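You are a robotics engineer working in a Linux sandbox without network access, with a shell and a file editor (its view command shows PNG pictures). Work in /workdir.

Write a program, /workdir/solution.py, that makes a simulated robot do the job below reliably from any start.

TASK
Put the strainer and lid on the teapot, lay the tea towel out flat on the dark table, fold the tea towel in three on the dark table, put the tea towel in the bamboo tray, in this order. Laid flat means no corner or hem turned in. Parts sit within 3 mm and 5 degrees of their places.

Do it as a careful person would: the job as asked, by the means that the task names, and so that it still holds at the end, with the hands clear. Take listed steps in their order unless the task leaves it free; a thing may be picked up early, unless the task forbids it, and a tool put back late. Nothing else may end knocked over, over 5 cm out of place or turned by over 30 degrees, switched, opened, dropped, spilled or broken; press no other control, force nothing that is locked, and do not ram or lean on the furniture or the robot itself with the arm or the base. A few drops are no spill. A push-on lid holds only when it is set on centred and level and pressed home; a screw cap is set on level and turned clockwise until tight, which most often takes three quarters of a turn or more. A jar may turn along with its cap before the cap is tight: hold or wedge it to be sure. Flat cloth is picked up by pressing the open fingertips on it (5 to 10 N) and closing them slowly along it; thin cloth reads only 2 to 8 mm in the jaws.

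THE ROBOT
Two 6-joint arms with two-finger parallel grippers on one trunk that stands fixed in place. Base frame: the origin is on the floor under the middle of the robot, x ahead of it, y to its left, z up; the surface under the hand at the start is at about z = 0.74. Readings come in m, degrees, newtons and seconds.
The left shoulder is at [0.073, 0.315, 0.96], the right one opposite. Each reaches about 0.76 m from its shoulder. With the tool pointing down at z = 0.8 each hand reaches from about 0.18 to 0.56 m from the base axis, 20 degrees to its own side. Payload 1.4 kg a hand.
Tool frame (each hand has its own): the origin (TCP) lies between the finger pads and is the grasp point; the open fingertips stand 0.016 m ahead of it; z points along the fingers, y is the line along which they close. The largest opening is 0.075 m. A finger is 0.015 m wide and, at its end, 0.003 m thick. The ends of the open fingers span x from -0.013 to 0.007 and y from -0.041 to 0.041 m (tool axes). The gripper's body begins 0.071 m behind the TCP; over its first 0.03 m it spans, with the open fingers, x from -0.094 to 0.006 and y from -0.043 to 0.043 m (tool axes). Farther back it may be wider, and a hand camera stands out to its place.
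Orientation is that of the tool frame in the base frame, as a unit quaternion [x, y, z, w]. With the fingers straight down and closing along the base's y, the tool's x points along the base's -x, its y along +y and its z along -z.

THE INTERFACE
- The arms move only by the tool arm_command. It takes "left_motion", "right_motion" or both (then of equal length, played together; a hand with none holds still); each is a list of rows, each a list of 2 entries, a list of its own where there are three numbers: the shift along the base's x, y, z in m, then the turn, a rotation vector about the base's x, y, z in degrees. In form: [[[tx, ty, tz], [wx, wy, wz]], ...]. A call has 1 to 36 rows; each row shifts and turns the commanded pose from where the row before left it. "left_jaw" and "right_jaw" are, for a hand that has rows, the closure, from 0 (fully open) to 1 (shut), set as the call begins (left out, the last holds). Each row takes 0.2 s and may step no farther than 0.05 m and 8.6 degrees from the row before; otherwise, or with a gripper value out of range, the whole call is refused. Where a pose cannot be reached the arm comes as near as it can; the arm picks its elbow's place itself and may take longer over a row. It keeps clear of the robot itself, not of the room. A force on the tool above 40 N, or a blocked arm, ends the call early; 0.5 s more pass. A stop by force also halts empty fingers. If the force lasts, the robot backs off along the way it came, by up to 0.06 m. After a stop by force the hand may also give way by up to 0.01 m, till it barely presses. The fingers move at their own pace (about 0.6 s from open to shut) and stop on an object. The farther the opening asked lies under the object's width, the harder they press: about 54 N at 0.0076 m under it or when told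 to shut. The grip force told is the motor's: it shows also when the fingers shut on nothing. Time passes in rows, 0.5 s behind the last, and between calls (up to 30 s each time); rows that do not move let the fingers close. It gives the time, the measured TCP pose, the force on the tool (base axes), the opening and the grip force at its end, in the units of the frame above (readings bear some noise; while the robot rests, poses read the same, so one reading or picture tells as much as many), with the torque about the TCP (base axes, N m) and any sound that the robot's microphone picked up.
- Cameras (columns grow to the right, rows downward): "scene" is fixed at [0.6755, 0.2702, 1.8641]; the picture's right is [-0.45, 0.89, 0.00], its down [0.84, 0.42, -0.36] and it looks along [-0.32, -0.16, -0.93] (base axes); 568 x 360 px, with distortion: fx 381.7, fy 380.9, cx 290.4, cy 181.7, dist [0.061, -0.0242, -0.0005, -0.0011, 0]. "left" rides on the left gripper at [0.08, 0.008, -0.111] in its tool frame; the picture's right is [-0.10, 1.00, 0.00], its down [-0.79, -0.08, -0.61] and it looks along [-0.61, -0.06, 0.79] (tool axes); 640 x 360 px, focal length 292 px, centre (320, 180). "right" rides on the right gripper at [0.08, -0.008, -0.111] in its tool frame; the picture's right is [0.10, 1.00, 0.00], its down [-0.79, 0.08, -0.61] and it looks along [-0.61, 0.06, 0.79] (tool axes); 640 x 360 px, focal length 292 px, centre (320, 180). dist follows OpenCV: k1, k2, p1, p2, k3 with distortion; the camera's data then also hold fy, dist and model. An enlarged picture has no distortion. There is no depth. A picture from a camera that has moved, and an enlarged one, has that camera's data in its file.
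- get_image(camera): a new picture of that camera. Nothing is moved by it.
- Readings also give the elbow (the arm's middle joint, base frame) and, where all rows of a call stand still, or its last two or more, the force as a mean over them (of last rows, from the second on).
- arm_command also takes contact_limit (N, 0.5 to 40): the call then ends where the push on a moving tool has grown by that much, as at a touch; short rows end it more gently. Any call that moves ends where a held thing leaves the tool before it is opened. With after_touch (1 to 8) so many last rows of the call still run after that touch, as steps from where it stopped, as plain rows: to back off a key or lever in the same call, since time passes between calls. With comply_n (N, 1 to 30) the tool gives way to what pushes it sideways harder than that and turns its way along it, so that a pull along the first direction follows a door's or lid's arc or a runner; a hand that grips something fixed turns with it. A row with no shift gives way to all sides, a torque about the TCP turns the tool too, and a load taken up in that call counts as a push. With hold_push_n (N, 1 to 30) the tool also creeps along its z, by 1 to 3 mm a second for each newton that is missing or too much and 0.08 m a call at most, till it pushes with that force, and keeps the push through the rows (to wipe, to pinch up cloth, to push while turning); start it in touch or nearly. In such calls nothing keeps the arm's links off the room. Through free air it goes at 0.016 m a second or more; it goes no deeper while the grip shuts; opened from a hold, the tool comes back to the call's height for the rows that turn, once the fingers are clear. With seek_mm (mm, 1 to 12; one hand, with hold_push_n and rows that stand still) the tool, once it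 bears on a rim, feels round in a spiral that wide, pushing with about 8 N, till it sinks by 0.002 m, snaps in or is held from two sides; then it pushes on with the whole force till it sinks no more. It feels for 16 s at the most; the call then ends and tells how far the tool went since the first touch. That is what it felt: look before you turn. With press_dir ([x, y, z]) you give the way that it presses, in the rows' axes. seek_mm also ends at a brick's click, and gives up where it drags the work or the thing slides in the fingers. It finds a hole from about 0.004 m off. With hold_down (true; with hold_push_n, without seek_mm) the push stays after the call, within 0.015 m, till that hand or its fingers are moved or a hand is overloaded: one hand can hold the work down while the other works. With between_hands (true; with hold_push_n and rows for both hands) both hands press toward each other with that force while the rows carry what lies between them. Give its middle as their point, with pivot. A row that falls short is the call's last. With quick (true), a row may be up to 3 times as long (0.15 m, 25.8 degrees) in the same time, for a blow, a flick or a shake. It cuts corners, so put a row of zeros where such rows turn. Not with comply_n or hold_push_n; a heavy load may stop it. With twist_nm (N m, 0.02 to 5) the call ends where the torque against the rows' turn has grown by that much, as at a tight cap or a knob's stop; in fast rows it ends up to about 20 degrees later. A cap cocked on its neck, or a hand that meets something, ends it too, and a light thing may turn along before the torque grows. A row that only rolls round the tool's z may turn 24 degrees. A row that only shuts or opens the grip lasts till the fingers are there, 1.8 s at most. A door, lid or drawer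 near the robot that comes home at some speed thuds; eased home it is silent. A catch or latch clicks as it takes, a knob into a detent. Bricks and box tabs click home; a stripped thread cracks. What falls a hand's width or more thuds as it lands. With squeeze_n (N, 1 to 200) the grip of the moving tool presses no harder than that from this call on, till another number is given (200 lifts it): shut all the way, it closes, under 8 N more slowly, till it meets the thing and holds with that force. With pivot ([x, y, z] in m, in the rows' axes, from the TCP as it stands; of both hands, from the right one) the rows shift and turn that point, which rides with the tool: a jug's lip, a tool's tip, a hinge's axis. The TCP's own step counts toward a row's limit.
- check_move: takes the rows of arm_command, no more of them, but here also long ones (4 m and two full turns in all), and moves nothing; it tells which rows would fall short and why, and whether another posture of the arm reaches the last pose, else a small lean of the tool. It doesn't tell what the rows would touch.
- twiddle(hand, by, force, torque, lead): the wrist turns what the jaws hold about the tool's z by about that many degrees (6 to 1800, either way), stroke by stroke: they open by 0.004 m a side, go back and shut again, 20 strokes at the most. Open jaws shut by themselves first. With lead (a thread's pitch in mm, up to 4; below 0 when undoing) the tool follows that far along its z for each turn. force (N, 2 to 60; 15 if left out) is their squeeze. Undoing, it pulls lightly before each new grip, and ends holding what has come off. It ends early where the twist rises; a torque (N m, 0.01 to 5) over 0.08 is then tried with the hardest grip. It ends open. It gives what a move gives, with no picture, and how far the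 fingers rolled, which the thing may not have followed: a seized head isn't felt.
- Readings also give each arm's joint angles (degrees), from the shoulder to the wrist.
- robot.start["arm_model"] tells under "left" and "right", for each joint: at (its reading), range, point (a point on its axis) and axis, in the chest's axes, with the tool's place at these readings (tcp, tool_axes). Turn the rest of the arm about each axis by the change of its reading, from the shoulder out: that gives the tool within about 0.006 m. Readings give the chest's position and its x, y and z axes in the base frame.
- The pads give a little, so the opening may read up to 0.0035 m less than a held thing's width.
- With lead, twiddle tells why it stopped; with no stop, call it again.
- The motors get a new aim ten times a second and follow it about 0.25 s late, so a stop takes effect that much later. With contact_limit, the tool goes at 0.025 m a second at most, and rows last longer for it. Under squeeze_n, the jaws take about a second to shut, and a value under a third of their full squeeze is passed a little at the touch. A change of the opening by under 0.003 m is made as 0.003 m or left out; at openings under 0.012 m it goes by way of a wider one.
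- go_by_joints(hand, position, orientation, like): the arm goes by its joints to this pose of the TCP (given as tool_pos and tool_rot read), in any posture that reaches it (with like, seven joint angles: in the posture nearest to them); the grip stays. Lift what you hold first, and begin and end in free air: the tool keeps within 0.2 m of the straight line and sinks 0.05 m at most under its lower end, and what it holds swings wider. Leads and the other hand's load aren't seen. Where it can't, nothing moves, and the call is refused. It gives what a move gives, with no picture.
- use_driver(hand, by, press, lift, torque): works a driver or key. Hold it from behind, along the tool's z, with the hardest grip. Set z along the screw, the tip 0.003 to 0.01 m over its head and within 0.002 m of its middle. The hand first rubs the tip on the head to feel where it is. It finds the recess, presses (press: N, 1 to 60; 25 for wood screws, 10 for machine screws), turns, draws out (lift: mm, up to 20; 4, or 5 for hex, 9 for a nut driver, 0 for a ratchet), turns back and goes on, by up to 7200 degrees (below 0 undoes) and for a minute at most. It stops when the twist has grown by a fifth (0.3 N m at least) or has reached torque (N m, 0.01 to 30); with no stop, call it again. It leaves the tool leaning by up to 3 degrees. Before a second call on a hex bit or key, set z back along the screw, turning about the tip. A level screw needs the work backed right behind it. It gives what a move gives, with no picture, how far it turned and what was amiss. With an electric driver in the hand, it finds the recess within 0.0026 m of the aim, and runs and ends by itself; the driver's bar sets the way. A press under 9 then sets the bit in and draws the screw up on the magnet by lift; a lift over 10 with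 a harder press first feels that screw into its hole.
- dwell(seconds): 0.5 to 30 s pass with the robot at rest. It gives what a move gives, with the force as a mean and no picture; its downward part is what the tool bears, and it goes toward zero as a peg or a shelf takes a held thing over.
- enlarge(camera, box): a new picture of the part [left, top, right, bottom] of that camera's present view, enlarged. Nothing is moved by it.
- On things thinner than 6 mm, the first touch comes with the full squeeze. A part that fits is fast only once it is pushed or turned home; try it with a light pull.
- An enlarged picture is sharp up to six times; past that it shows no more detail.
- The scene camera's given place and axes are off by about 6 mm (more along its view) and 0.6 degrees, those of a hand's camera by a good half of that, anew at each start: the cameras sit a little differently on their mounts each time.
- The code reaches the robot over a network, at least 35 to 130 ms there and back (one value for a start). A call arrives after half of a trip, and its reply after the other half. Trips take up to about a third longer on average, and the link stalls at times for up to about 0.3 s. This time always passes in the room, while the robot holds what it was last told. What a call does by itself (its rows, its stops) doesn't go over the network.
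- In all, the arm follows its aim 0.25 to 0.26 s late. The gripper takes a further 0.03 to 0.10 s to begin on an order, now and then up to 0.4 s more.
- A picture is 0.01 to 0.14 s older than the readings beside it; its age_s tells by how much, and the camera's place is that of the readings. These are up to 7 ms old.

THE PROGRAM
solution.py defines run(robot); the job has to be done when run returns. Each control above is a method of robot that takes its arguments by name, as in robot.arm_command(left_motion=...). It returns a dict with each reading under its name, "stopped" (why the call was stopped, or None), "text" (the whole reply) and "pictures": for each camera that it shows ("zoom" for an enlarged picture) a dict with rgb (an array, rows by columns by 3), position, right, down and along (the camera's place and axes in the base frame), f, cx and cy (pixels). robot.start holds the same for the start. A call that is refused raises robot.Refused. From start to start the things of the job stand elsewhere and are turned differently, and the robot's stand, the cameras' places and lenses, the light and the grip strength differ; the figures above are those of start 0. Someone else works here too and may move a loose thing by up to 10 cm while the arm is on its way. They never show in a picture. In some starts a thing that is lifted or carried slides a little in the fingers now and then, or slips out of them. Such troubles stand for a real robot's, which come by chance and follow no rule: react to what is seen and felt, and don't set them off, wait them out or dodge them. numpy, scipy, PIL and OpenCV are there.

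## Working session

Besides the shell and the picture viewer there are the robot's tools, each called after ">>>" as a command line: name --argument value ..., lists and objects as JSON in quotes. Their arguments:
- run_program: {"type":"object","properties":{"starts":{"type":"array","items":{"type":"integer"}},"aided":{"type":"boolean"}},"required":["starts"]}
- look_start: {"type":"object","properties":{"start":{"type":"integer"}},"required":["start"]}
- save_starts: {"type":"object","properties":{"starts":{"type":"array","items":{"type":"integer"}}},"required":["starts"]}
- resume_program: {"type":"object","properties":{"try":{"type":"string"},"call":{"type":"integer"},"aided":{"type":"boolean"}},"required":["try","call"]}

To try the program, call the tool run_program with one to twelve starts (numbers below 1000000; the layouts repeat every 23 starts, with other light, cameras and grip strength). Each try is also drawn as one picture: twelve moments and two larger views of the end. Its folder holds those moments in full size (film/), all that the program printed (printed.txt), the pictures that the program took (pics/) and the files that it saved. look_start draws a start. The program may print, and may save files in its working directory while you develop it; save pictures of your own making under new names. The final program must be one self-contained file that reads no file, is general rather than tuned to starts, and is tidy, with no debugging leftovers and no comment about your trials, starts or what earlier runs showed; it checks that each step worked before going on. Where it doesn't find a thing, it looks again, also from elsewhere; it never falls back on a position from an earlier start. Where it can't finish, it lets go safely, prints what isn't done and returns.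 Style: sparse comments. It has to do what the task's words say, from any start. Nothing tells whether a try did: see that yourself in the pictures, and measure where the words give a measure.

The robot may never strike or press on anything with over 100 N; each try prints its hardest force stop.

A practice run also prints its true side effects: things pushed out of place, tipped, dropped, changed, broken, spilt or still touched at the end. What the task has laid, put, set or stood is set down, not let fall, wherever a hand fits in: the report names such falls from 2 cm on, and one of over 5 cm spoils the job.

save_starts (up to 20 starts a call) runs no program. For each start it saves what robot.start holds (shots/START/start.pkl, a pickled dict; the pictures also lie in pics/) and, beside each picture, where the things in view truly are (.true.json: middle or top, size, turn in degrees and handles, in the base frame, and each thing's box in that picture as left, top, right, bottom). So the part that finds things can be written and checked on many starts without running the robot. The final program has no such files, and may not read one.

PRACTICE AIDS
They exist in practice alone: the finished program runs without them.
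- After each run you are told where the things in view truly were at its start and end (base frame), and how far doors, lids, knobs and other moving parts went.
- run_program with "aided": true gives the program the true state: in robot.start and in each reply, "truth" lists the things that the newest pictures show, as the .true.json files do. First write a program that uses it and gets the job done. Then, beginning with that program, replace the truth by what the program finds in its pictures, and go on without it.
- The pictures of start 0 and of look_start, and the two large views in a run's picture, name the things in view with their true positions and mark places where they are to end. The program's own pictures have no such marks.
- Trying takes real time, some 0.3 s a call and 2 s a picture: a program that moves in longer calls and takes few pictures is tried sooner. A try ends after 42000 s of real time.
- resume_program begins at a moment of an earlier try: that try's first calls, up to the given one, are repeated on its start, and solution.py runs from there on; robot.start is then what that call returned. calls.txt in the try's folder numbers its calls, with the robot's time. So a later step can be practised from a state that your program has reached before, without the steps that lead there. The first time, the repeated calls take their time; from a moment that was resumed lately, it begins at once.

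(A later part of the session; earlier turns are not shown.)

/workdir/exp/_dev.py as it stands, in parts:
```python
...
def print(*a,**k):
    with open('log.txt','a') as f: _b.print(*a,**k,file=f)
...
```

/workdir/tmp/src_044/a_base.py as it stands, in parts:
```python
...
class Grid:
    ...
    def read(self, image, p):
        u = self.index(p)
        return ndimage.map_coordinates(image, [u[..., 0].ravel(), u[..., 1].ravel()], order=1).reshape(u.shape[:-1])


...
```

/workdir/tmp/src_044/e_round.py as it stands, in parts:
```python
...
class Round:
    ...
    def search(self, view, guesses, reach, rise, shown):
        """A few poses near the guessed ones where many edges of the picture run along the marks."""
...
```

```bash
cd /workdir; ls tmp | grep src_; ls runs/032_start322 runs/044_start397; for d in tmp/src_03*; do echo == $d; sed -n '/def scoop/,/def slide_out/p' $d/f_towel.py; done
```

```text
src_020
src_021
src_021pre
src_022
src_030
src_031
src_032
src_037
src_042
src_044
runs/032_start322:
calls.txt
film.png
log.pkl
log.txt
moves.txt
printed.txt
solution.py

runs/044_start397:
calls.txt
film
film.png
log.pkl
log.txt
moves.txt
pics
printed.txt
solution.py
== tmp/src_030
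== tmp/src_031
    def scoop(self, end, axis):
        """Slides the right hand's lower finger under an end of the folded towel; whether it then holds all layers."""
        rig, hand = self.rig, "right"
        level, gap = tool(bearing(axis) - 90), self.room.off_tray(end)
        back, tilt = np.interp(gap, [0.015, 0.03], [0.007, 0.014]), np.interp(gap, [0.02, 0.052], [20, 45])

        def pose(along, z, tilt, force=0):
            rot = turn(at(-tilt * left_of(axis), 0)) @ level
            pos = at(end + along * axis, TABLE + z) + rot @ [0, 0.033 * np.sign(rot[2, 1]), -TIP]
            return pos - rig.arms[hand].give(pos, rot, force * UP), rot

        pos, rot = pose(-back, 0.09, tilt)
        if not self.planner.travel({hand: (pos + TIP * rot[:, 2], rot)}, jaws={hand: 0.2}):
            return False
        rig.sight(hand)
        rig.move({hand: [pose(-back, 0.026, tilt)]}, step=0.04)
        rig.settle([hand])
        rig.move({hand: [pose(-back, 0, tilt), pose(-back, -0.006, tilt, 1)]}, step=0.008)
        under = [pose(0, -0.006, max(tilt, 32), 1), pose(0.035, -0.006, 45, 1)]
        rig.move({hand: under}, step=0.005, swing=3, hold_push_n=1, press_dir=[0, 0, -1])
        rig.settle([hand])
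        rig.jaws({hand: 1}, rows=2)
        self.grips, self.corners = {hand: level}, {hand: Corner(end, axis, 1, False)}
        self.snap('pinched')
        if rig.width(hand) > (0.0026 if self.scoops < 3 else 0.0012):
            return True
        self.slide_out(axis, 0.035 + back / 2, 0.2)
        return False

    def slide_out(self, axis, distance, closure):
== tmp/src_032
    def scoop(self, end, axis):
        """Slides the right hand's lower finger under an end of the folded towel; whether it then holds all layers."""
        rig, hand = self.rig, "right"
        level, gap = tool(bearing(axis) - 90), self.room.off_tray(end)
        back, tilt = np.interp(gap, [0.015, 0.03], [0.007, 0.014]), np.interp(gap, [0.02, 0.052], [20, 45])

        def pose(along, z, tilt, force=0):
            rot = turn(at(-tilt * left_of(axis), 0)) @ level
            pos = at(end + along * axis, TABLE + z) + rot @ [0, 0.033 * np.sign(rot[2, 1]), -TIP]
            return pos - rig.arms[hand].give(pos, rot, force * UP), rot

        pos, rot = pose(-back, 0.09, tilt)
        if not self.planner.travel({hand: (pos + TIP * rot[:, 2], rot)}, jaws={hand: 0.2}):
            return False
        rig.sight(hand)
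        rig.move({hand: [pose(-back, 0.026, tilt)]}, step=0.04)
        rig.settle([hand])
        rig.move({hand: [pose(-back, 0, tilt), pose(-back, -0.006, tilt, 1)]}, step=0.008)
        under = [pose(0, -0.006, max(tilt, 32), 1), pose(0.035, -0.006, 45, 1)]
        rig.move({hand: under}, step=0.005, swing=3, hold_push_n=1, press_dir=[0, 0, -1])
        rig.settle([hand])
        rig.jaws({hand: 1}, rows=2)
        self.grips, self.corners = {hand: level}, {hand: Corner(end, axis, 1, False)}
        self.snap('pinched')
        if rig.width(hand) > (0.0026 if self.scoops < 3 else 0.0012):
            return True
        self.slide_out(axis, 0.035 + back / 2, 0.2)
        return False

    def slide_out(self, axis, distance, closure):
== tmp/src_037
    def scoop(self, end, axis):
        """Slides the right hand's lower finger under an end of the folded towel; whether it then holds all layers."""
        rig, hand = self.rig, "right"
        level, gap = tool(bearing(axis) - 90), self.room.off_tray(end)
        back, tilt = np.interp(gap, [0.015, 0.03], [0.007, 0.014]), np.interp(gap, [0.02, 0.052], [20, 45])

        def pose(along, z, tilt, force=0):
            rot = turn(at(-tilt * left_of(axis), 0)) @ level
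            pos = at(end + along * axis, TABLE + z) + rot @ [0, 0.033 * np.sign(rot[2, 1]), -TIP]
            return pos - rig.arms[hand].give(pos, rot, force * UP), rot

        pos, rot = pose(-back, 0.09, tilt)
        if not self.planner.travel({hand: (pos + TIP * rot[:, 2], rot)}, jaws={hand: 0.2}):
            return False
        rig.sight(hand)
        rig.move({hand: [pose(-back, 0.026, tilt)]}, step=0.04)
        rig.settle([hand])
        rig.move({hand: [pose(-back, 0, tilt), pose(-back, -0.006, tilt, 1)]}, step=0.008)
        under = [pose(0, -0.006, max(tilt, 32), 1), pose(0.035, -0.006, 45, 1)]
        rig.move({hand: under}, step=0.005, swing=3, hold_push_n=1, press_dir=[0, 0, -1])
        rig.settle([hand])
        rig.jaws({hand: 1}, rows=2)
        self.grips, self.corners = {hand: level}, {hand: Corner(end, axis, 1, False)}
        self.snap('pinched')
        if rig.width(hand) > (0.0026 if self.scoops < 3 else 0.0012):
            return True
        self.slide_out(axis, 0.035 + back / 2, 0.2)
        return False

    def slide_out(self, axis, distance, closure):
```

```bash
cd /workdir; cat > t112.py <<'E'
# travel of the finger in each scoop
import glob,re,sys,numpy as np
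def vec(l,k): return np.array(re.search(k+r'=\[(.*?)\]',l)[1].split(),float)
R=[]
for run in sorted(sum((glob.glob(f'runs/{r}_start*') for r in sys.argv[1].split(',')),[])):
    try: L=open(run+'/log.txt').read().split('\n'); M=open(run+'/moves.txt').read().split('\n')[:-1]
    except: continue
    ts=[float(re.search(r't=(\S+)',m)[1]) for m in M]; k=0
    for i,l in enumerate(L):
        if l.startswith('[pinched]'):
            t=float(re.search(r't=(\S+)',l)[1]); w=float(l.split('w=')[-1])
            j=max(j for j,x in enumerate(ts) if x<=t+.5 and 'w=%.1f/'%w in M[j])
            a=max(q for q in range(j-8,j) if vec(M[q],'tip')[2]>.77)
            ms=M[a:j+1]
            if len(sys.argv)>2 and run.endswith(sys.argv[2]): print(*ms,sep='\n'); print()
            p0=vec(M[a+1],'tip'); p1=vec(M[j-1],'tip'); p2=vec(M[j],'tip')
            k+=1
            R.append((run[5:],k,w,(p1-p0)[1]*1000,(p2-p0)[1]*1000,vec(M[j-1],'F')[2],vec(M[j-1],'lag'),vec(M[a+1],'z')[1],j-a))
for r in sorted(R,key=lambda r:r[3]): print('%s try%d w=%.1f dy=%.0f %.0f F=%.0f lag=%s tilt0=%.1f n=%d'%r)
E
python3 t112.py 031,032,043,044 044_start397
```

```text
144 t=218 n=2 | r tip=[ 0.45  -0.161  0.793] lag=[-5. -1. -3.] z=[-0.   0.7 -0.7] F=[-8.  1.  3.] w=60.4/0 
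145 t=220 n=6 | r tip=[ 0.447 -0.162  0.76 ] lag=[-4. -2. -9.] z=[-0.   0.7 -0.7] F=[-5.  2.  6.] w=60.2/0 
146 t=222 n=10 | r tip=[ 0.455 -0.128  0.759] lag=[-13.  13.  -9.] z=[ 0.   0.7 -0.7] F=[ 2. -3.  5.] w=60.4/0 
147 t=224 n=2 | r tip=[ 0.442 -0.117  0.748] lag=[ 12. -12.  11.] z=[-0.   0.7 -0.7] F=[ 1. -1.  2.] w=3.0/57 

418 t=758 n=2 | r tip=[ 0.443 -0.242  0.79 ] lag=[-3.  2. -1.] z=[-0.1  0.7 -0.7] F=[-2.  1.  1.] w=60.1/0 
419 t=760 n=5 | r tip=[ 0.441 -0.24   0.761] lag=[-2. -0. -9.] z=[-0.1  0.7 -0.7] F=[-4.  1.  5.] w=59.9/0 
420 t=763 n=10 | r tip=[ 0.447 -0.212  0.76 ] lag=[-13.  20.  -8.] z=[-0.   0.7 -0.7] F=[ 3. -8.  9.] w=60.0/0 
421 t=764 n=2 | r tip=[ 0.435 -0.195  0.749] lag=[ 11. -18.  11.] z=[-0.1  0.7 -0.7] F=[-2. -2.  5.] w=2.5/58 

432 t=778 n=2 | r tip=[ 0.438 -0.261  0.791] lag=[-2.  2. -2.] z=[-0.1  0.7 -0.7] F=[ 2. -1.  1.] w=59.9/0 
433 t=780 n=5 | r tip=[ 0.437 -0.258  0.761] lag=[-2. -2. -9.] z=[-0.1  0.7 -0.7] F=[-1. -0.  5.] w=59.7/0 
434 t=783 n=10 | r tip=[ 0.441 -0.229  0.76 ] lag=[-13.  17.  -9.] z=[-0.1  0.7 -0.7] F=[ 1. -7.  8.] w=59.8/0 
435 t=784 n=2 | r tip=[ 0.425 -0.207  0.747] lag=[ 16. -22.  14.] z=[-0.1  0.7 -0.7] F=[ 0. -1.  2.] w=2.3/57 

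446 t=798 n=2 | r tip=[ 0.457 -0.274  0.794] lag=[ 1.  2. -5.] z=[-0.1  0.7 -0.7] F=[ 4. -2.  0.] w=59.8/0 
447 t=800 n=6 | r tip=[ 0.457 -0.273  0.76 ] lag=[ 0. -1. -9.] z=[-0.1  0.7 -0.7] F=[-1. -0.  5.] w=59.6/0 
448 t=802 n=10 | r tip=[ 0.462 -0.246  0.76 ] lag=[-12.  20.  -9.] z=[-0.1  0.7 -0.7] F=[ 4. -8.  9.] w=59.7/0 
449 t=808 n=2 | r tip=[ 0.449 -0.222  0.744] lag=[ 12. -23.  16.] z=[-0.1  0.7 -0.7] F=[ 0. -1.  3.] w=2.4/19 

460 t=821 n=2 | r tip=[ 0.454 -0.281  0.789] lag=[-0.  0. -3.] z=[-0.1  0.6 -0.8] F=[-2.  0.  3.] w=59.9/0 
461 t=823 n=6 | r tip=[ 0.454 -0.281  0.757] lag=[-1. -1. -9.] z=[-0.1  0.6 -0.8] F=[-2.  2.  4.] w=59.7/0 
462 t=825 n=9 | r tip=[ 0.456 -0.252  0.76 ] lag=[-11.  14.  -9.] z=[-0.1  0.7 -0.7] F=[-0. -3.  8.] w=59.8/0 
463 t=827 n=2 | r tip=[ 0.444 -0.238  0.747] lag=[ 11. -13.  14.] z=[-0.1  0.7 -0.7] F=[ 1. -1.  2.] w=6.0/37 

044_start391 try1 w=0.0 dy=8 8 F=-1 lag=[-6. 32. -6.] tilt0=0.5 n=3
043_start369 try1 w=3.2 dy=19 47 F=9 lag=[-14.  25. -11.] tilt0=0.7 n=3
043_start390 try1 w=2.6 dy=20 46 F=8 lag=[-13.  26. -10.] tilt0=0.7 n=3
043_start388 try1 w=2.4 dy=21 44 F=7 lag=[-6. 21. -8.] tilt0=0.6 n=3
043_start383 try1 w=4.4 dy=22 49 F=8 lag=[-12.  26. -12.] tilt0=0.7 n=3
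043_start388 try4 w=0.0 dy=23 26 F=6 lag=[ -4.  10. -15.] tilt0=0.3 n=3
032_start366 try2 w=2.0 dy=24 32 F=0 lag=[-3. 10. -3.] tilt0=0.3 n=3
043_start388 try2 w=2.2 dy=24 31 F=7 lag=[-5.  8. -9.] tilt0=0.3 n=3
043_start389 try1 w=2.9 dy=24 40 F=6 lag=[-8. 17. -8.] tilt0=0.5 n=3
043_start388 try5 w=0.0 dy=25 27 F=5 lag=[ -3.   8. -15.] tilt0=0.3 n=3
043_start388 try7 w=4.6 dy=25 32 F=3 lag=[ -8.   9. -19.] tilt0=0.7 n=3
043_start376 try1 w=1.3 dy=25 45 F=8 lag=[-13.  20. -11.] tilt0=0.7 n=3
043_start388 try6 w=0.0 dy=25 28 F=4 lag=[ -6.   9. -15.] tilt0=0.3 n=3
043_start389 try2 w=4.3 dy=27 42 F=8 lag=[-9. 16. -8.] tilt0=0.5 n=3
043_start375 try1 w=2.9 dy=27 46 F=6 lag=[-12.  21. -11.] tilt0=0.7 n=3
044_start401 try1 w=3.5 dy=27 50 F=8 lag=[-12.  21. -10.] tilt0=0.7 n=3
043_start390 try2 w=2.3 dy=27 46 F=7 lag=[-12.  17. -10.] tilt0=0.7 n=3
043_start388 try3 w=0.0 dy=27 27 F=5 lag=[ -3.   7. -16.] tilt0=0.3 n=3
044_start397 try4 w=2.4 dy=27 51 F=9 lag=[-12.  20.  -9.] tilt0=0.7 n=3
044_start411 try1 w=7.6 dy=27 44 F=6 lag=[ -9.  17. -11.] tilt0=0.5 n=3
043_start376 try2 w=0.0 dy=28 49 F=7 lag=[-14.  19. -10.] tilt0=0.7 n=3
044_start397 try2 w=2.5 dy=28 45 F=9 lag=[-13.  20.  -8.] tilt0=0.7 n=3
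032_start366 try1 w=1.8 dy=29 31 F=1 lag=[-4.  6. -3.] tilt0=0.3 n=3
044_start396 try1 w=3.4 dy=29 47 F=6 lag=[-13.  17. -12.] tilt0=0.7 n=3
043_start372 try5 w=2.0 dy=29 28 F=0 lag=[ -9.  19. -10.] tilt0=0.7 n=3
043_start375 try2 w=3.2 dy=29 48 F=7 lag=[-10.  17.  -9.] tilt0=0.7 n=3
043_start385 try1 w=2.1 dy=29 47 F=8 lag=[ -9.  18. -11.] tilt0=0.7 n=3
043_start385 try4 w=3.1 dy=29 45 F=7 lag=[ -7.  17. -11.] tilt0=0.7 n=3
043_start385 try5 w=3.9 dy=29 48 F=8 lag=[ -8.  16. -10.] tilt0=0.7 n=3
044_start397 try3 w=2.3 dy=29 51 F=8 lag=[-13.  17.  -9.] tilt0=0.7 n=3
043_start390 try5 w=2.9 dy=29 47 F=4 lag=[-11.  18. -11.] tilt0=0.7 n=3
044_start397 try5 w=6.0 dy=29 43 F=8 lag=[-11.  14.  -9.] tilt0=0.6 n=3
043_start390 try3 w=2.9 dy=30 48 F=6 lag=[-15.  16. -11.] tilt0=0.7 n=3
043_start371 try1 w=8.8 dy=30 49 F=8 lag=[-14.  17.  -8.] tilt0=0.7 n=3
032_start356 try1 w=4.2 dy=30 44 F=5 lag=[-11.  17.  -8.] tilt0=0.7 n=3
044_start409 try2 w=3.1 dy=31 45 F=5 lag=[-12.  15. -13.] tilt0=0.7 n=3
043_start376 try3 w=1.7 dy=32 48 F=6 lag=[-13.  14. -11.] tilt0=0.7 n=3
043_start376 try4 w=1.9 dy=32 41 F=6 lag=[ -9.   9. -10.] tilt0=0.6 n=3
043_start385 try3 w=0.0 dy=32 43 F=6 lag=[-11.  15. -11.] tilt0=0.7 n=3
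044_start400 try1 w=2.2 dy=33 44 F=7 lag=[-9. 13. -8.] tilt0=0.7 n=3
044_start405 try1 w=4.5 dy=33 36 F=2 lag=[-7.  7. -8.] tilt0=0.4 n=3
032_start351 try1 w=2.7 dy=33 47 F=4 lag=[-9. 16. -4.] tilt0=0.7 n=3
044_start393 try3 w=2.5 dy=34 45 F=7 lag=[-12.  13. -12.] tilt0=0.7 n=3
044_start397 try1 w=3.0 dy=34 45 F=5 lag=[-13.  13.  -9.] tilt0=0.7 n=3
031_start323 try1 w=4.4 dy=34 49 F=5 lag=[-11.  14.  -9.] tilt0=0.7 n=3
043_start372 try4 w=2.3 dy=35 44 F=8 lag=[-11.  12.  -9.] tilt0=0.7 n=3
043_start390 try4 w=3.1 dy=35 48 F=3 lag=[-14.  10. -11.] tilt0=0.7 n=3
044_start393 try4 w=3.4 dy=35 45 F=2 lag=[-10.  14. -11.] tilt0=0.7 n=3
044_start411 try2 w=4.6 dy=35 42 F=6 lag=[ -8.   9. -11.] tilt0=0.6 n=3
032_start366 try3 w=4.5 dy=36 42 F=4 lag=[-4.  7. -3.] tilt0=0.5 n=3
044_start409 try1 w=2.6 dy=36 48 F=6 lag=[-13.  10. -13.] tilt0=0.7 n=3
044_start393 try1 w=2.5 dy=37 46 F=4 lag=[ -7.  10. -13.] tilt0=0.7 n=3
043_start385 try2 w=1.6 dy=38 48 F=4 lag=[-10.  10. -11.] tilt0=0.7 n=3
032_start353 try1 w=4.2 dy=38 46 F=3 lag=[-9.  8. -6.] tilt0=0.7 n=3
043_start372 try2 w=3.1 dy=38 44 F=5 lag=[-8.  8. -9.] tilt0=0.7 n=3
043_start372 try3 w=2.7 dy=39 47 F=5 lag=[-9.  8. -9.] tilt0=0.7 n=3
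044_start400 try2 w=4.1 dy=39 45 F=7 lag=[-9.  7. -7.] tilt0=0.7 n=3
044_start391 try2 w=4.1 dy=40 41 F=5 lag=[-6.  5. -8.] tilt0=0.7 n=3
032_start326 try1 w=4.2 dy=40 44 F=4 lag=[-5.  5. -7.] tilt0=0.6 n=3
044_start410 try2 w=3.0 dy=42 45 F=5 lag=[-5.  5. -8.] tilt0=0.7 n=3
031_start325 try1 w=4.2 dy=43 44 F=6 lag=[-1. -1. -6.] tilt0=0.6 n=3
031_start328 try1 w=3.8 dy=43 48 F=4 lag=[-5.  4. -6.] tilt0=0.7 n=3
031_start335 try1 w=6.6 dy=44 45 F=4 lag=[-3.  0. -9.] tilt0=0.6 n=3
043_start372 try1 w=2.3 dy=44 46 F=5 lag=[-9.  3. -9.] tilt0=0.7 n=3
044_start393 try2 w=3.4 dy=44 43 F=2 lag=[ -1.   3. -13.] tilt0=0.7 n=3
044_start410 try1 w=3.0 dy=44 48 F=4 lag=[-5.  4. -8.] tilt0=0.7 n=3
043_start372 try6 w=9.4 dy=45 46 F=2 lag=[ -4.   2. -10.] tilt0=0.7 n=3
044_start407 try2 w=3.0 dy=45 44 F=3 lag=[ -3.   2. -12.] tilt0=0.7 n=3
044_start404 try1 w=3.5 dy=45 45 F=4 lag=[-2.  1. -9.] tilt0=0.7 n=3
032_start322 try1 w=4.4 dy=45 47 F=3 lag=[-6.  2. -9.] tilt0=0.7 n=3
043_start376 try5 w=2.5 dy=45 45 F=3 lag=[ -4.  -2. -10.] tilt0=0.6 n=3
043_start379 try1 w=4.2 dy=46 45 F=5 lag=[ -8.   1. -10.] tilt0=0.7 n=3
044_start407 try1 w=2.2 dy=47 46 F=3 lag=[ -3.  -1. -13.] tilt0=0.7 n=3
```

```bash
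cd /workdir; cat src/c_rig.py; sed -n 1,211p src/a_base.py
```

```text
class Rig:
    """The robot, with hand poses and hand pictures in the scene camera's frame."""

    FINGERTIPS = np.array([[0.0055, -0.0404, TIP], [0.0055, 0.0404, TIP]])
    ASIDE = (62, 0.27), (72, 0.36), (10, 0.23)

    def __init__(self, robot):
        self.robot = robot
        self.state, self.latest, self.slipped = None, {}, set()
        self.take_in(robot.start)
        chest = np.array(robot.start["chest position"])
        self.arms = {h: Arm(robot.start["arm_model"][h], chest) for h in HANDS}
        self.drift = {h: Drift(self.arms[h]) for h in HANDS}
        self.mount = {h: np.zeros(3) for h in HANDS}
        self.first = {name: (View(pic), self.latest.get(name)) for name, pic in robot.start["pictures"].items()}
        self.gains = {name: balance(view, name in HANDS) for name, (view, _) in self.first.items()}
        self.ground = Ground()
        self.aim = {h: self.reading(h) for h in HANDS}

    def take_in(self, reply):
        self.state = reply
        for h in HANDS:
            self.latest[h] = np.array(reply[h + "_tool_pos"]), Rotation.from_quat(reply[h + "_tool_rot"]).as_matrix()

    def call(self, name, **args):
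        reply = getattr(self.robot, name)(**args)
        if "left_tool_pos" in reply:
            self.take_in(reply)
        return reply

    def reading(self, hand):
        return self.latest[hand]

    def pose(self, hand):
        pos, rot = self.reading(hand)
        error = self.drift[hand].predict(pos, rot)[0]
        return pos + error[3:] / 1000, turn(error[:3]) @ rot

    def pos(self, hand):
        return self.pose(hand)[0]

    def tip(self, hand):
        pos, rot = self.pose(hand)
        return pos + TIP * rot[:, 2]

    def rot(self, hand):
        return self.pose(hand)[1]

    def as_read(self, hand, pos, rot):
        error = self.drift[hand].predict(pos, rot)[0]
        return pos - error[3:] / 1000, turn(-error[:3]) @ rot

    def width(self, hand):
        return self.state[hand + "_gripper_width"]

    def squeeze(self, hand):
        return self.state[hand + "_gripper_force"]

    def picture(self, camera, box=None):
        if box is None:
            view = View(self.call("get_image", camera=camera)["pictures"][camera])
        else:
            view = View(self.call("enlarge", camera=camera, box=[int(round(b)) for b in box])["pictures"]["zoom"])
        view.rgb = np.clip(view.rgb * self.gains[camera] + 0.5, 0, 255).astype(np.uint8)
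        if camera in HANDS:
            first, (pos, rot) = self.first[camera]
            change = view.rot @ first.rot.T
            self.latest[camera] = view.pos + change @ (pos - first.pos), change @ rot
            view.pos = view.pos + change @ rot @ self.mount[camera]
        return view

    def placed(self, hand, view):
        pos, rot = self.reading(hand)
        return view.moved(self.drift[hand].predict(pos, rot)[0], pos)

    def look(self, camera, box=None):
        view = self.picture(camera, box)
        return self.placed(camera, view) if camera in HANDS else view

    def close_up(self, camera, points):
        """An enlarged picture that just holds the given points."""
        whole, then = self.first[camera]
        if camera in HANDS:
            pos, rot = self.pose(camera)
            points = then[0] + ((points - pos) @ rot - self.mount[camera]) @ then[1].T
        px = whole.pixel(points).reshape(-1, 2)
        size = np.array(whole.rgb.shape[1::-1])
        half = size / 2 * np.clip((np.ptp(px, axis=0) / size).max(), 1 / 6, 1)
        middle = np.clip((px.min(0) + px.max(0)) / 2, half, size - half)
        return self.look(camera, np.r_[middle - half, middle + half])

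    def learn(self, hand, view, pos, rot):
        mean, spread = self.drift[hand].predict(pos, rot)
        if found := self.ground.locate(view, pos, mean, spread * 2):
            self.drift[hand].add(pos, rot, *found)

    def sight(self, hand):
        """A hand picture that also refines where the hand is."""
        view = self.picture(hand)
        self.learn(hand, view, *self.reading(hand))
        return self.placed(hand, view)

    def fit_mount(self, hand, shots):
        tips = fingertips([view for view, _, _ in shots])
        if tips is None:
            return False
        view, pos, rot = shots[0]

        def residual(shift):
            return np.r_[(view.pixel(pos + (self.FINGERTIPS - shift / 1000) @ rot.T) - tips).ravel(), shift / 4]

        fit = optimize.least_squares(residual, np.zeros(3))
        if abs(fit.fun).max() > 3:
            return False
        self.mount[hand] = self.mount[hand] + fit.x / 1000
        for view, _, rot in shots:
            view.pos = view.pos + rot @ fit.x / 1000
        return True

    def settle(self, hands=HANDS):
        """For hands at rest in free air: the next move starts from where they have got to."""
        self.aim.update({h: self.reading(h) for h in hands})

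    def send(self, rows, jaws=None, **options):
        """Plays rows of any number; returns why they were stopped, if they were."""
        self.slipped -= set(jaws or ())
        for first in range(0, len(next(iter(rows.values()))), 36):
            args = {h + "_motion": [[np.round(t, 5).tolist(), np.round(w, 3).tolist()]
                                    for t, w in r[first:first + 36]] for h, r in rows.items()}
            args.update({h + "_jaw": float(j) for h, j in (jaws or {}).items()})
            reply = self.call("arm_command", **args, **options)
            stopped = reply["stopped"] or ("fell short" if "out of reach" in reply["text"] else None)
            if stopped:
                self.slipped |= {h for h in HANDS if f"({h} hand): the held thing left" in stopped}
                self.settle(rows)
                return stopped
            for h, r in rows.items():
                for t, w in r[first:first + 36]:
                    self.aim[h] = self.aim[h][0] + t, turn(w) @ self.aim[h][1]
        return None

    def move(self, paths, step=0.048, swing=8.4, ease=1, jaws=None, **options):
        """Takes each hand through its poses (position, rotation), the hands in step, gaining and losing speed over ease rows."""
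        keys = {h: [self.aim[h]] + [self.as_read(h, *pose) for pose in path] for h, path in paths.items()}
        places = {h: np.array([pos for pos, _ in k]) for h, k in keys.items()}
        turns = {h: Rotation.from_matrix([rot for _, rot in k]) for h, k in keys.items()}
        legs = np.max([np.maximum(norm(np.diff(places[h], axis=0)) / step,
                                  np.degrees((turns[h][1:] * turns[h][:-1].inv()).magnitude()) / swing) for h in keys], 0)
        clock = np.r_[0, np.cumsum(legs + 1e-6)]
        pace = np.cumsum(np.convolve(np.ones(int(np.ceil(clock[-1]))), np.ones(ease)))
        ticks = np.r_[0, pace / pace[-1] * clock[-1]]
        rows = {}
        for h in keys:
            spots = np.stack([np.interp(ticks, clock, c) for c in places[h].T], 1)
            rots = Slerp(clock, turns[h])(ticks)
            rows[h] = list(zip(np.diff(spots, axis=0), (rots[1:] * rots[:-1].inv()).as_rotvec(degrees=True)))
        return self.send(rows, jaws, **options)

    def shift(self, shifts, step=0.02, **options):
        n = max(1, int(np.ceil(max(norm(by) for by in shifts.values()) / step)))
        return self.send({h: [(np.array(by) / n, np.zeros(3))] * n for h, by in shifts.items()}, **options)

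    def jaws(self, closure, rows=1, **options):
        return self.send({h: [(np.zeros(3), np.zeros(3))] * rows for h in closure}, closure, **options)

    def polar(self, hand, angle, radius, z, lean=0.0):
        """A pose by its bearing (outward is positive) and distance from the arm's foot."""
        yaw = angle if hand == "left" else -angle
        return at(self.arms[hand].base + radius * heading(yaw), z), tool(yaw, lean)

    def rise(self, way=0):
        """Takes both hands aside, above anything on the table, to one of several places."""
        self.move({h: [self.polar(h, *self.ASIDE[way % 3], 0.98)] for h in HANDS})

    def calibrate(self):
        """Finds each hand camera's place from its fingertips, and each hand's from the table's grain."""
        for x in (0.35, 0.6):
            for y in (-0.35, 0.0, 0.35):
                self.ground.add(self.close_up("scene", Grid([x - 0.14, y - 0.18], [x + 0.28, y + 0.36], 0.02).points()[:15, :19]))
        shots = {h: [] for h in HANDS}
        for angle, radius, z in ((10, 0.3, 0.97), (-10, 0.36, 0.93), (-25, 0.42, 0.9)):
            self.move({h: [self.polar(h, angle, radius, z)] for h in HANDS}, jaws=dict.fromkeys(HANDS, 0))
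            for h in HANDS:
                shots[h].append((self.picture(h), *self.reading(h)))
        for h in HANDS:
            self.fit_mount(h, shots[h])
            for shot in shots[h]:
                self.learn(h, *shot)
"""Closes the teapot, then spreads, folds and stows the tea towel."""
import collections
import contextlib
import copy
import functools
import itertools

import cv2
import numpy as np
from scipy import linalg, ndimage, optimize
from scipy.spatial.transform import Rotation, Slerp

HANDS = ("left", "right")
OTHER = {"left": "right", "right": "left"}
SIDE = {"left": 1, "right": -1}
UP = np.array([0.0, 0.0, 1.0])
TIP = 0.016
TABLE = 0.74


class Failure(Exception):
    """A step can't be finished."""


class Mishap(Exception):
    """A move went wrong; the step can be tried again."""


def unit(v):
    v = np.asarray(v, float)
    return v / (np.linalg.norm(v, axis=-1, keepdims=True) + 1e-12)


def norm(v):
    return np.linalg.norm(v, axis=-1)


def dot(a, b):
    return (a * b).sum(-1)


def left_of(v):
    return np.stack([-v[..., 1], v[..., 0]], -1)


def at(xy, z):
    return np.array([xy[0], xy[1], z], float)


def on_cloth(points):
    return np.c_[points, np.full(len(points), TABLE + 0.003)]


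def heading(deg):
    return np.stack([np.cos(np.radians(deg)), np.sin(np.radians(deg))], -1)


def bearing(v):
    return float(np.degrees(np.arctan2(v[1], v[0])))


def over(value, limit, scale):
    """A cost that is zero up to the limit and one a scale beyond it."""
    return (np.maximum(0, (value - limit) / scale)) ** 2


def wrap(deg):
    return (deg + 180.0) % 360.0 - 180.0


def turn(rotvec_deg):
    return Rotation.from_rotvec(rotvec_deg, degrees=True).as_matrix()


def turn_of(matrix):
    return Rotation.from_matrix(matrix).as_rotvec(degrees=True)


def tool(yaw=0.0, lean=0.0, roll=0.0):
    """Fingers down, leaning toward the heading yaw, closing across it."""
    return turn([0, 0, yaw]) @ turn([0, 180 - lean, 0]) @ turn([roll, 0, 0])


def tilted(tilt, yaw):
    return at(np.sin(np.radians(tilt)) * heading(yaw), np.cos(np.radians(tilt)))


class View:
    """A picture and the pinhole camera that took it."""

    def __init__(self, pic):
        self.rgb = np.ascontiguousarray(pic["rgb"], np.uint8)
        self.pos = np.array(pic["position"], float)
        u, _, vt = np.linalg.svd(np.column_stack([pic["right"], pic["down"], pic["along"]]))
        self.rot = u @ vt
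        self.f = np.array([pic["f"], pic.get("fy", pic["f"])], float)
        self.c = np.array([pic["cx"], pic["cy"]], float) - 0.5
        if "dist" in pic:
            k = np.array([[self.f[0], 0, self.c[0]], [0, self.f[1], self.c[1]], [0, 0, 1]])
            self.rgb = cv2.undistort(self.rgb, k, np.array(pic["dist"], float))

    def pixel(self, p):
        q = (np.asarray(p, float) - self.pos) @ self.rot
        return q[..., :2] / np.maximum(q[..., 2:], 1e-3) * self.f + self.c

    def shows(self, p, margin):
        px = self.pixel(p)
        return ((px > margin) & (px < np.array(self.rgb.shape[1::-1]) - 1 - margin)).all(-1)

    def ray(self, px):
        q = (np.asarray(px, float) - self.c) / self.f
        return np.concatenate([q, np.ones_like(q[..., :1])], -1) @ self.rot.T

    def point(self, px, z):
        d = self.ray(px)
        return self.pos + d * ((z - self.pos[2]) / np.minimum(d[..., 2], -1e-3))[..., None]

    def sample(self, image, points):
        px = self.pixel(points).astype(np.float32)
        return cv2.remap(image, px[..., 0], px[..., 1], cv2.INTER_LINEAR)

    def moved(self, error, pivot):
        """The same picture from a camera turned (degrees) about pivot and shifted (mm)."""
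        view = copy.copy(self)
        r = turn(error[:3])
        view.rot, view.pos = r @ self.rot, pivot + r @ (self.pos - pivot) + error[3:] / 1000
        return view


class Grid:
    """A level raster on the table; rows run along x, columns along y."""

    def __init__(self, low, high, cell):
        self.low, self.cell = np.array(low, float), cell
        self.shape = tuple(np.round((np.array(high) - self.low) / cell).astype(int))

    def points(self, z=TABLE):
        xy = self.place(np.indices(self.shape).transpose(1, 2, 0))
        return np.dstack([xy, np.full(self.shape, z)])

    def place(self, index):
        return self.low + np.asarray(index) * self.cell

    def index(self, p):
        return (np.asarray(p)[..., :2] - self.low) / self.cell

    def read(self, image, p):
        u = self.index(p)
        return ndimage.map_coordinates(image, [u[..., 0].ravel(), u[..., 1].ravel()], order=1).reshape(u.shape[:-1])


class Arm:
    """Closed-form kinematics, with the dimensions taken from the robot's arm model."""

    STIFFNESS = np.array([80, 80, 80, 20, 20, 20])

    def __init__(self, model, chest):
        p = np.array(model["point"]) + chest
        axis = np.array(model["axis"])
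        axes = np.array(model["tool_axes"]).T
        self.base = p[0, :2]
        self.side = np.sign(axis[0, 2])
        self.shoulder = np.array([norm(p[1, :2] - p[0, :2]), p[1, 2]])
        self.upper, self.fore = norm(p[3] - p[1]), norm(p[4] - p[3])
        centre = p[5] + axis[5] * ((p[6] - p[5]) @ axis[5])
        self.link = norm(centre - p[4])
        self.wrist = axes.T @ (centre - np.array(model["tcp"]) - chest)
        bend = np.degrees(np.arccos(unit(p[3] - p[1]) @ unit(p[4] - p[3])))
        self.kink = model["at"][3] - bend
        self.range = np.array(model["range"])[[0, 1, 3, 4, 5, 6]]
        self.range[2, 0] = -180

    def solve(self, pos, rot):
        """For one pose or many: joint angles, the joints' axes and places, and the reach to spare."""
        x, y, z = np.moveaxis(rot, -1, 0)
        w = pos + rot @ self.wrist
        out = unit((w - at(self.base, 0)) * [1, 1, 0])
        across = np.cross(UP, out)
        pitch = np.arctan2(dot(z, out), z[..., 2]) % (2 * np.pi)

        def pitched(angle):
            return np.sin(angle)[..., None] * out + np.cos(angle)[..., None] * UP

        shoulder = at(self.base, self.shoulder[1]) + out * self.shoulder[0]
        d = w - self.link * pitched(pitch) - shoulder
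        c = np.clip((dot(d, d) - self.upper ** 2 - self.fore ** 2) / (2 * self.upper * self.fore), -1, 1)
        bend = np.arccos(c)
        lift = np.arctan2(dot(d, out), d[..., 2]) - np.arctan2(self.fore * np.sin(bend), self.upper + self.fore * c)
        hinge = pitched(pitch - np.pi / 2)
        q = np.degrees(np.stack([self.side * np.arctan2(out[..., 1], out[..., 0]), lift, bend, pitch - lift - bend,
                                 np.arccos(np.clip(-dot(z, across), -1, 1)),
                                 np.arctan2(dot(y, hinge), -dot(x, hinge))], -1))
        q[..., 2:4] += [self.kink, -self.kink]
        axes = np.stack([0 * z + UP, across, across, across, hinge, z], -2)
        foot = 0 * w + at(self.base, 0)
        places = np.stack([foot, shoulder, shoulder + self.upper * pitched(lift), shoulder + d, w, w], -2)
        return q, axes, places, self.upper + self.fore - norm(d)

    def margin(self, pos, rot):
        """Joint angles, and the room to the nearest joint limit, full stretch or the trunk; 2 mm count as a degree."""
        q, axes, places, slack = self.solve(pos, rot)
        heel = places[..., 4, :] - 0.08 * axes[..., 4, :] + 0.03 * rot[..., 2]
        front = np.min([pos[..., 0] + 0.05, places[..., 4, 0], heel[..., 0] + 0.08], 0)
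        slack = np.minimum(slack, 0.018 + front - np.interp(pos[..., 2], [0.8, 0.88], [0.282, 0.2]))
        return q, np.minimum(np.minimum(q - self.range[:, 0], self.range[:, 1] - q).min(-1), slack * 500)

    def give(self, pos, rot, force):
        """How far the soft joints let the fingertips yield to a force on them."""
        _, axes, places, _ = self.solve(pos, rot)
        lever = np.cross(axes, pos + TIP * rot[:, 2] - places)
        return lever.T @ (lever @ force / self.STIFFNESS)
```

```bash
cd /workdir; sed -n '/^class Planner/,$p' src/d_room.py; sed -n '/def sweep/,/def lay_flat/p' src/f_towel.py; sed -n 140,160p runs/044_start397/moves.txt | cut -c1-200
```

```text
class Planner:
    """Chooses how a hand is turned along a path of its fingertips."""

    BODY = np.array([[x, y, -0.082, 0.012] for x in (-0.085, -0.044, -0.003) for y in (-0.04, 0.04)]
                    + [[-0.02, y, -0.035, 0.012] for y in (-0.025, 0.025)]
                    + [[0.085, 0, -0.115, 0.025], [0.035, 0, -0.13, 0.015]]
                    + [[-0.044, 0, z, 0.04] for z in (-0.125, -0.175)])
    TRANSIT = 0.93

    def __init__(self, rig, room):
        self.rig, self.room = rig, room
        self.angles = np.array([(yaw, lean) for yaw in range(-180, 180, 5) for lean in (-36, -24, -12, 0, 10, 20, 30, 38)])
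        self.level = np.array([tool(yaw, lean) for yaw, lean in self.angles])
        tilts = [turn(tilt * at(heading(side - 90), 0)) for tilt in range(10, 130, 10)
                 for side in (0, 12, -12, 25, -25, 50, -50, 90, -90, 135, -135, 180) if tilt < 100 or abs(side) < 30]
        spins = [turn([0, 0, s * spin]) for spin in (0, 15, 30, 45, 65, 90, 120, 150) for s in (1, -1)][1:]
        self.changes = np.array([tilt @ spin for tilt in [np.eye(3)] + tilts for spin in spins])

    def strain(self, hand, tip, rots, other=None):
        """Joint angles, and a cost that is over one where limits, things or the other hand are in the way."""
        arm = self.rig.arms[hand]
        pos = tip - TIP * rots[..., 2]
        error = self.rig.drift[hand].predict(tip, tool(bearing(tip[:2] - arm.base), 20))[0]
        q, margin = arm.margin(pos - error[3:] / 1000, turn(-error[:3]) @ rots)
        body = pos[..., None, :] + self.BODY[:, :3] @ np.swapaxes(rots, -1, -2)
        gap = (self.room.clearance(body) - self.BODY[:, 3]).min(-1)
        cost = over(-margin, -9, 7) + over(-gap, -0.018, 0.012) + over(-gap, -0.009, 0.002)
        if other is not None:
            side = (body - (tip + other) / 2) @ unit((tip - other) * [1, 1, 0]) - self.BODY[:, 3]
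            apart = self.off_arm(OTHER[hand], other, body) - self.BODY[:, 3]
            cost = cost + over(-side.min(-1), -0.02, 0.012) + over(-side[..., -1], -0.08, 0.012) + over(-apart.min(-1), -0.11, 0.015)
        return q, cost

    def off_arm(self, hand, tip, p):
        """Level distance of points from an arm that reaches to a tip."""
        base = self.rig.arms[hand].base
        line, p = tip[..., :2] - base, p[..., :2] - base
        return norm(p - np.clip(dot(p, line) / dot(line, line), 0, 1)[..., None] * line)

    def grips(self, spots):
        """Turns for pinches at (place, closing direction, closure), clear of things and of each other; and their cost."""
        rots, total = {}, 0
        for hand, (spot, closing, _) in spots.items():
            other = at(spots[OTHER[hand]][0], TABLE) if len(spots) == 2 else None
            askew = abs(wrap(2 * (self.angles[:, 0] + 90 - bearing(closing)))) / 2
            (q, low), (_, high) = (self.strain(hand, at(spot, z), self.level, other) for z in (TABLE, TABLE + 0.06))
            fingers = at(spot, 0) + self.level @ [0, 1, 0] * np.linspace(-0.022, 0.022, 5)[:, None, None]
            rim = over(-abs(self.room.off_tray(fingers) + 0.003).min(0), -0.021, 0.003)
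            things = over(-self.room.off_things(fingers).min(0), -0.02, 0.004)
            roll = (q[:, 5] / 200) ** 2 + over(abs(q[:, 5]), 90, 12)
            cost = (askew / 30) ** 2 + (self.angles[:, 1] / 45) ** 2 + roll + 2 * (low + high) + rim + things
            rots[hand], total = self.level[cost.argmin()], total + cost.min()
        return rots, total

    def choices(self, hand, tip, wish, other, exact=False):
        """Turns of a hand at a tip, with their joint angles and a cost that grows away from the wished turn."""
        outward = turn([0, 0, bearing(tip[:2] - self.rig.arms[hand].base)])
        rots = wish[None] if exact else outward @ self.changes @ outward.T @ wish
        q, cost = self.strain(hand, tip, rots, other)
        return rots, q, 4 * cost + 0.5 * (3 - np.einsum("nij,ij->n", rots, wish))

    def route(self, hand, tips, wishes, others, exact):
        """Poses through the tips that work the wrist little and keep near the wished turns."""
        best, joints, back = np.zeros(1), self.rig.arms[hand].solve(*self.rig.reading(hand))[0][None], []
        for k, (tip, wish, other) in enumerate(zip(tips, wishes, others)):
            rots, q, cost = self.choices(hand, tip, wish, other, exact and k == len(tips) - 1)
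            keep = np.argsort(cost)[:500]
            total = best[:, None] + (((joints[:, None] - q[keep]) / 45) ** 2).sum(-1) + cost[keep]
            best, joints = total.min(0), q[keep]
            back.append((rots[keep], total.argmin(0)))
        path, k = [], best.argmin()
        for tip, (rots, previous) in zip(tips[::-1], back[::-1]):
            path.append((tip - TIP * rots[k][:, 2], rots[k]))
            k = previous[k]
        return path[::-1]

    def paths(self, tips, ends, exact=False):
        """Poses that take the fingertips through their points while the hands turn toward the given ends."""
        tips = {h: np.r_[[self.rig.tip(h)], points] for h, points in tips.items()}
        legs = np.max([norm(np.diff(points, axis=0)) for points in tips.values()], 0)
        knots = np.concatenate([k + np.arange(1, n + 1) / n for k, n in enumerate(np.ceil(legs / 0.09 + 1e-6))])
        share = np.interp(knots, range(len(legs) + 1), np.r_[0, np.cumsum(legs + 1e-6)])
        tips = {h: np.stack([np.interp(knots, range(len(points)), c) for c in points.T], 1) for h, points in tips.items()}
        paths = {}
        for h, points in tips.items():
            start = self.rig.rot(h)
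            change = turn_of(ends[h] @ start.T)
            wishes = [turn(change * s) @ start for s in share / share[-1]]
            paths[h] = self.route(h, points, wishes, tips.get(OTHER[h], [None] * len(points)), exact)
        return paths

    def follow(self, tips, ends, exact=False, **options):
        return self.rig.move(self.paths(tips, ends, exact), **options)

    def travel(self, goals, **options):
        """Brings hands over the things on the table to poses given as (fingertips, turn); False if one doesn't get there."""
        tips = {}
        for h, (tip, _) in goals.items():
            here = self.rig.tip(h)
            far = norm(tip[:2] - here[:2]) > 0.03
            tips[h] = [at(p, max(p[2], self.TRANSIT)) if far else p for p in (here, tip)] + [tip]
        self.follow(tips, {h: rot for h, (_, rot) in goals.items()}, exact=True, **options)
        self.rig.settle(goals)
        return all(norm(self.rig.tip(h) - tip) < 0.035 for h, (tip, _) in goals.items())

    def park(self, hands=HANDS, way=0):
        """Takes hands out of the scene camera's way, to one of several places."""
        goals = {h: self.rig.polar(h, *Rig.ASIDE[way % 3], 0.97) for h in hands}
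        goals = {h: goal for h, goal in goals.items() if norm(goal[0] - self.rig.tip(h)) > 0.04}
        if goals:
            self.travel(goals)
    def sweep(self, spots, trail, way, ends, **options):
        """Carries the cloth through points given by distance along the trail and height."""
        self.carry({h: [at(p + trail * a, TABLE + z) for a, z in way] for h, p in spots.items()}, ends, **options)

    def lay(self, spots, trail, length, drag, ends, floor=0.0):
        """Lowers hanging cloth while drawing it along, and lets go."""
        floor = max(floor, 0.016 * any(self.room.off_tray(p) < 0.025 for p in spots.values()))
        self.sweep(spots, trail, [(length + drag, length + 0.03 + floor)], ends)
        self.rig.call("dwell", seconds=0.8)
        way = np.array([(length + drag - 0.08, length - 0.03), (drag + 0.07, 0.07), (0.03, 0.04), (0, 0.008)])
        self.sweep(spots, trail, way + [0, floor], ends, step=0.04)
        self.release()

    def hang(self, middle, trail, apart, ends):
        """Lifts the towel clear of the table between the hands, and returns its span."""
        across = left_of(trail) * np.sign(trail[0])
        self.carry({h: [at(self.rig.tip(h), TABLE + 0.1)] + [at(middle + SIDE[h] * apart / 2 * across, TABLE + z) for z in (0.36, 0.44)]
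                    for h in HANDS}, ends, ease=3)
        return self.stretch()

    def lay_flat(self, span, ends):
230 t=370 n=3 | l tip=[0.698 0.066 0.816] lag=[-1. -2.  9.] z=[ 0.7 -0.4 -0.6] F=[12. -4. -3.] w=52.2/0 | r tip=[ 0.699 -0.175  0.822] lag=[-5.  6.  7.] z=[ 0.7  0.1 -0.7] F=[-7.  0.  0.] w=52.9/0 
231 t=378 n=31 | l tip=[0.187 0.539 0.964] lag=[-1. -1.  6.] z=[ 0. -0. -1.] F=[2. 2. 0.] w=52.2/0 | r tip=[ 0.191 -0.544  0.967] lag=[-4.  6.  3.] z=[ 0. -0. -1.] F=[-0.  4. -2.] w=52.9/0 
234 t=382 n=12 | r tip=[ 0.519 -0.201  0.981] lag=[ 2.  2. -1.] z=[ 0.3  0.1 -1. ] F=[-11.  -2.  -5.] w=74.9/0 
237 t=387 n=16 | l tip=[0.368 0.061 0.86 ] lag=[ 2. -3. -0.] z=[ 0.1 -0.1 -1. ] F=[ 2. -2.  1.] w=37.2/0 | r tip=[ 0.388 -0.203  0.863] lag=[-2.  2. -3.] z=[ 0.   0.2 -1. ] F=[ 1. -0.  2.] w=37.9/0 
240 t=390 n=3 | l tip=[0.373 0.057 0.765] lag=[-4.  1. -3.] z=[ 0.1 -0.1 -1. ] F=[ 0. -1.  2.] w=37.2/0 | r tip=[ 0.386 -0.202  0.761] lag=[-0.  0.  1.] z=[ 0.   0.2 -1. ] F=[ 0. -0.  4.] w=37.9/0 
241 t=392 n=7 | l tip=[0.369 0.058 0.738] lag=[ -9.   7. -18.] z=[ 0.1 -0.2 -1. ] F=[ 4. -1. 12.] w=37.1/0 | r tip=[ 0.385 -0.201  0.737] lag=[-10.  -4. -13.] z=[ 0.   0.2 -1. ] F=[ 3.  1. 12.] w=38.0
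242 t=398 n=2 | l tip=[0.366 0.055 0.738] lag=[ -6.   9. -18.] z=[ 0.1 -0.2 -1. ] F=[-1.  1. 10.] w=0.4/57 | r tip=[ 0.379 -0.201  0.737] lag=[ -4.  -4. -13.] z=[ 0.   0.2 -1. ] F=[-2.  0. 12.] w=2.7/
243 t=399 n=1 | l tip=[0.362 0.059 0.747] lag=[ 4. -4.  5.] z=[ 0.1 -0.2 -1. ] F=[-0.  0.  0.] w=0.0/42 STOP stopped in row 1 (left hand): the held thing left the tool; the commanded pose is now the m
244 t=401 n=4 | l tip=[0.37  0.056 0.761] lag=[1. 0. 0.] z=[ 0.2 -0.1 -1. ] F=[ 0. -1. -0.] w=38.0/0 
245 t=402 n=6 | l tip=[0.371 0.055 0.739] lag=[ -9.   8. -19.] z=[ 0.2 -0.1 -1. ] F=[ 3. -2. 10.] w=37.9/0 
246 t=404 n=2 | l tip=[0.373 0.051 0.74 ] lag=[-11.  12. -20.] z=[ 0.2 -0.1 -1. ] F=[ 2. -2.  9.] w=0.0/44 
247 t=405 n=1 | l tip=[0.366 0.055 0.745] lag=[ 6. -4.  9.] z=[ 0.2 -0.1 -1. ] F=[ 0. -1. -5.] w=0.0/44 
248 t=406 n=3 | l tip=[0.37  0.058 0.763] lag=[-1. -0. -1.] z=[ 0.  0. -1.] F=[-8.  6.  1.] w=38.0/0 
249 t=408 n=6 | l tip=[0.369 0.058 0.737] lag=[ -6.   5. -17.] z=[-0. -0. -1.] F=[ 5. -3.  9.] w=37.9/0 
250 t=409 n=2 | l tip=[0.368 0.051 0.738] lag=[ -6.  12. -18.] z=[-0.  -0.1 -1. ] F=[ 5. -3.  8.] w=1.7/57 
251 t=414 n=13 | l tip=[0.388 0.087 1.178] lag=[1. 1. 2.] z=[ 0.5 -0.3 -0.8] F=[ -7.   4. -11.] w=1.7/57 | r tip=[ 0.393 -0.145  1.191] lag=[ -4.  -3. -11.] z=[ 0.7  0.4 -0.6] F=[-5. -3. -9.] w=2.7/12
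252 t=415 n=1 | l tip=[0.389 0.102 1.177] lag=[-2.  3.  0.] z=[ 0.5 -0.4 -0.8] F=[-1. -3. -0.] w=1.7/56 | r tip=[ 0.394 -0.157  1.192] lag=[-1. -5. -0.] z=[ 0.7  0.4 -0.6] F=[-0.  2. -1.] w=2.7/12 
253 t=416 n=1 | l tip=[0.386 0.106 1.183] lag=[ 1. 16. -6.] z=[ 0.5 -0.4 -0.7] F=[ 3. -6.  5.] w=1.7/57 | r tip=[ 0.392 -0.16   1.195] lag=[  2. -19.  -2.] z=[ 0.6  0.4 -0.6] F=[1. 6. 1.] w=2.8/13 
254 t=417 n=1 | l tip=[0.389 0.103 1.182] lag=[-1.  4. -5.] z=[ 0.5 -0.4 -0.8] F=[-5.  1. -6.] w=1.7/57 | r tip=[ 0.391 -0.159  1.194] lag=[ 2. -6. -2.] z=[ 0.7  0.4 -0.6] F=[-0.  1.  1.] w=2.7/12 
255 t=420 n=9 | l tip=[0.59  0.069 1.168] lag=[4. 1. 2.] z=[ 0.8 -0.2 -0.5] F=[ 1. -2.  2.] w=1.7/57 | r tip=[ 0.595 -0.189  1.171] lag=[-1. -2. -1.] z=[ 0.8  0.2 -0.5] F=[8. 3. 8.] w=2.7/12 
256 t=425 n=19 | l tip=[0.29  0.073 0.758] lag=[-6. -2.  1.] z=[ 0.  -0.2 -1. ] F=[ 4. -5. -2.] w=1.7/57 | r tip=[ 0.29  -0.192  0.761] lag=[-5.  1. -1.] z=[-0.   0.2 -1. ] F=[-2. -1.  1.] w=2.7/12 
```

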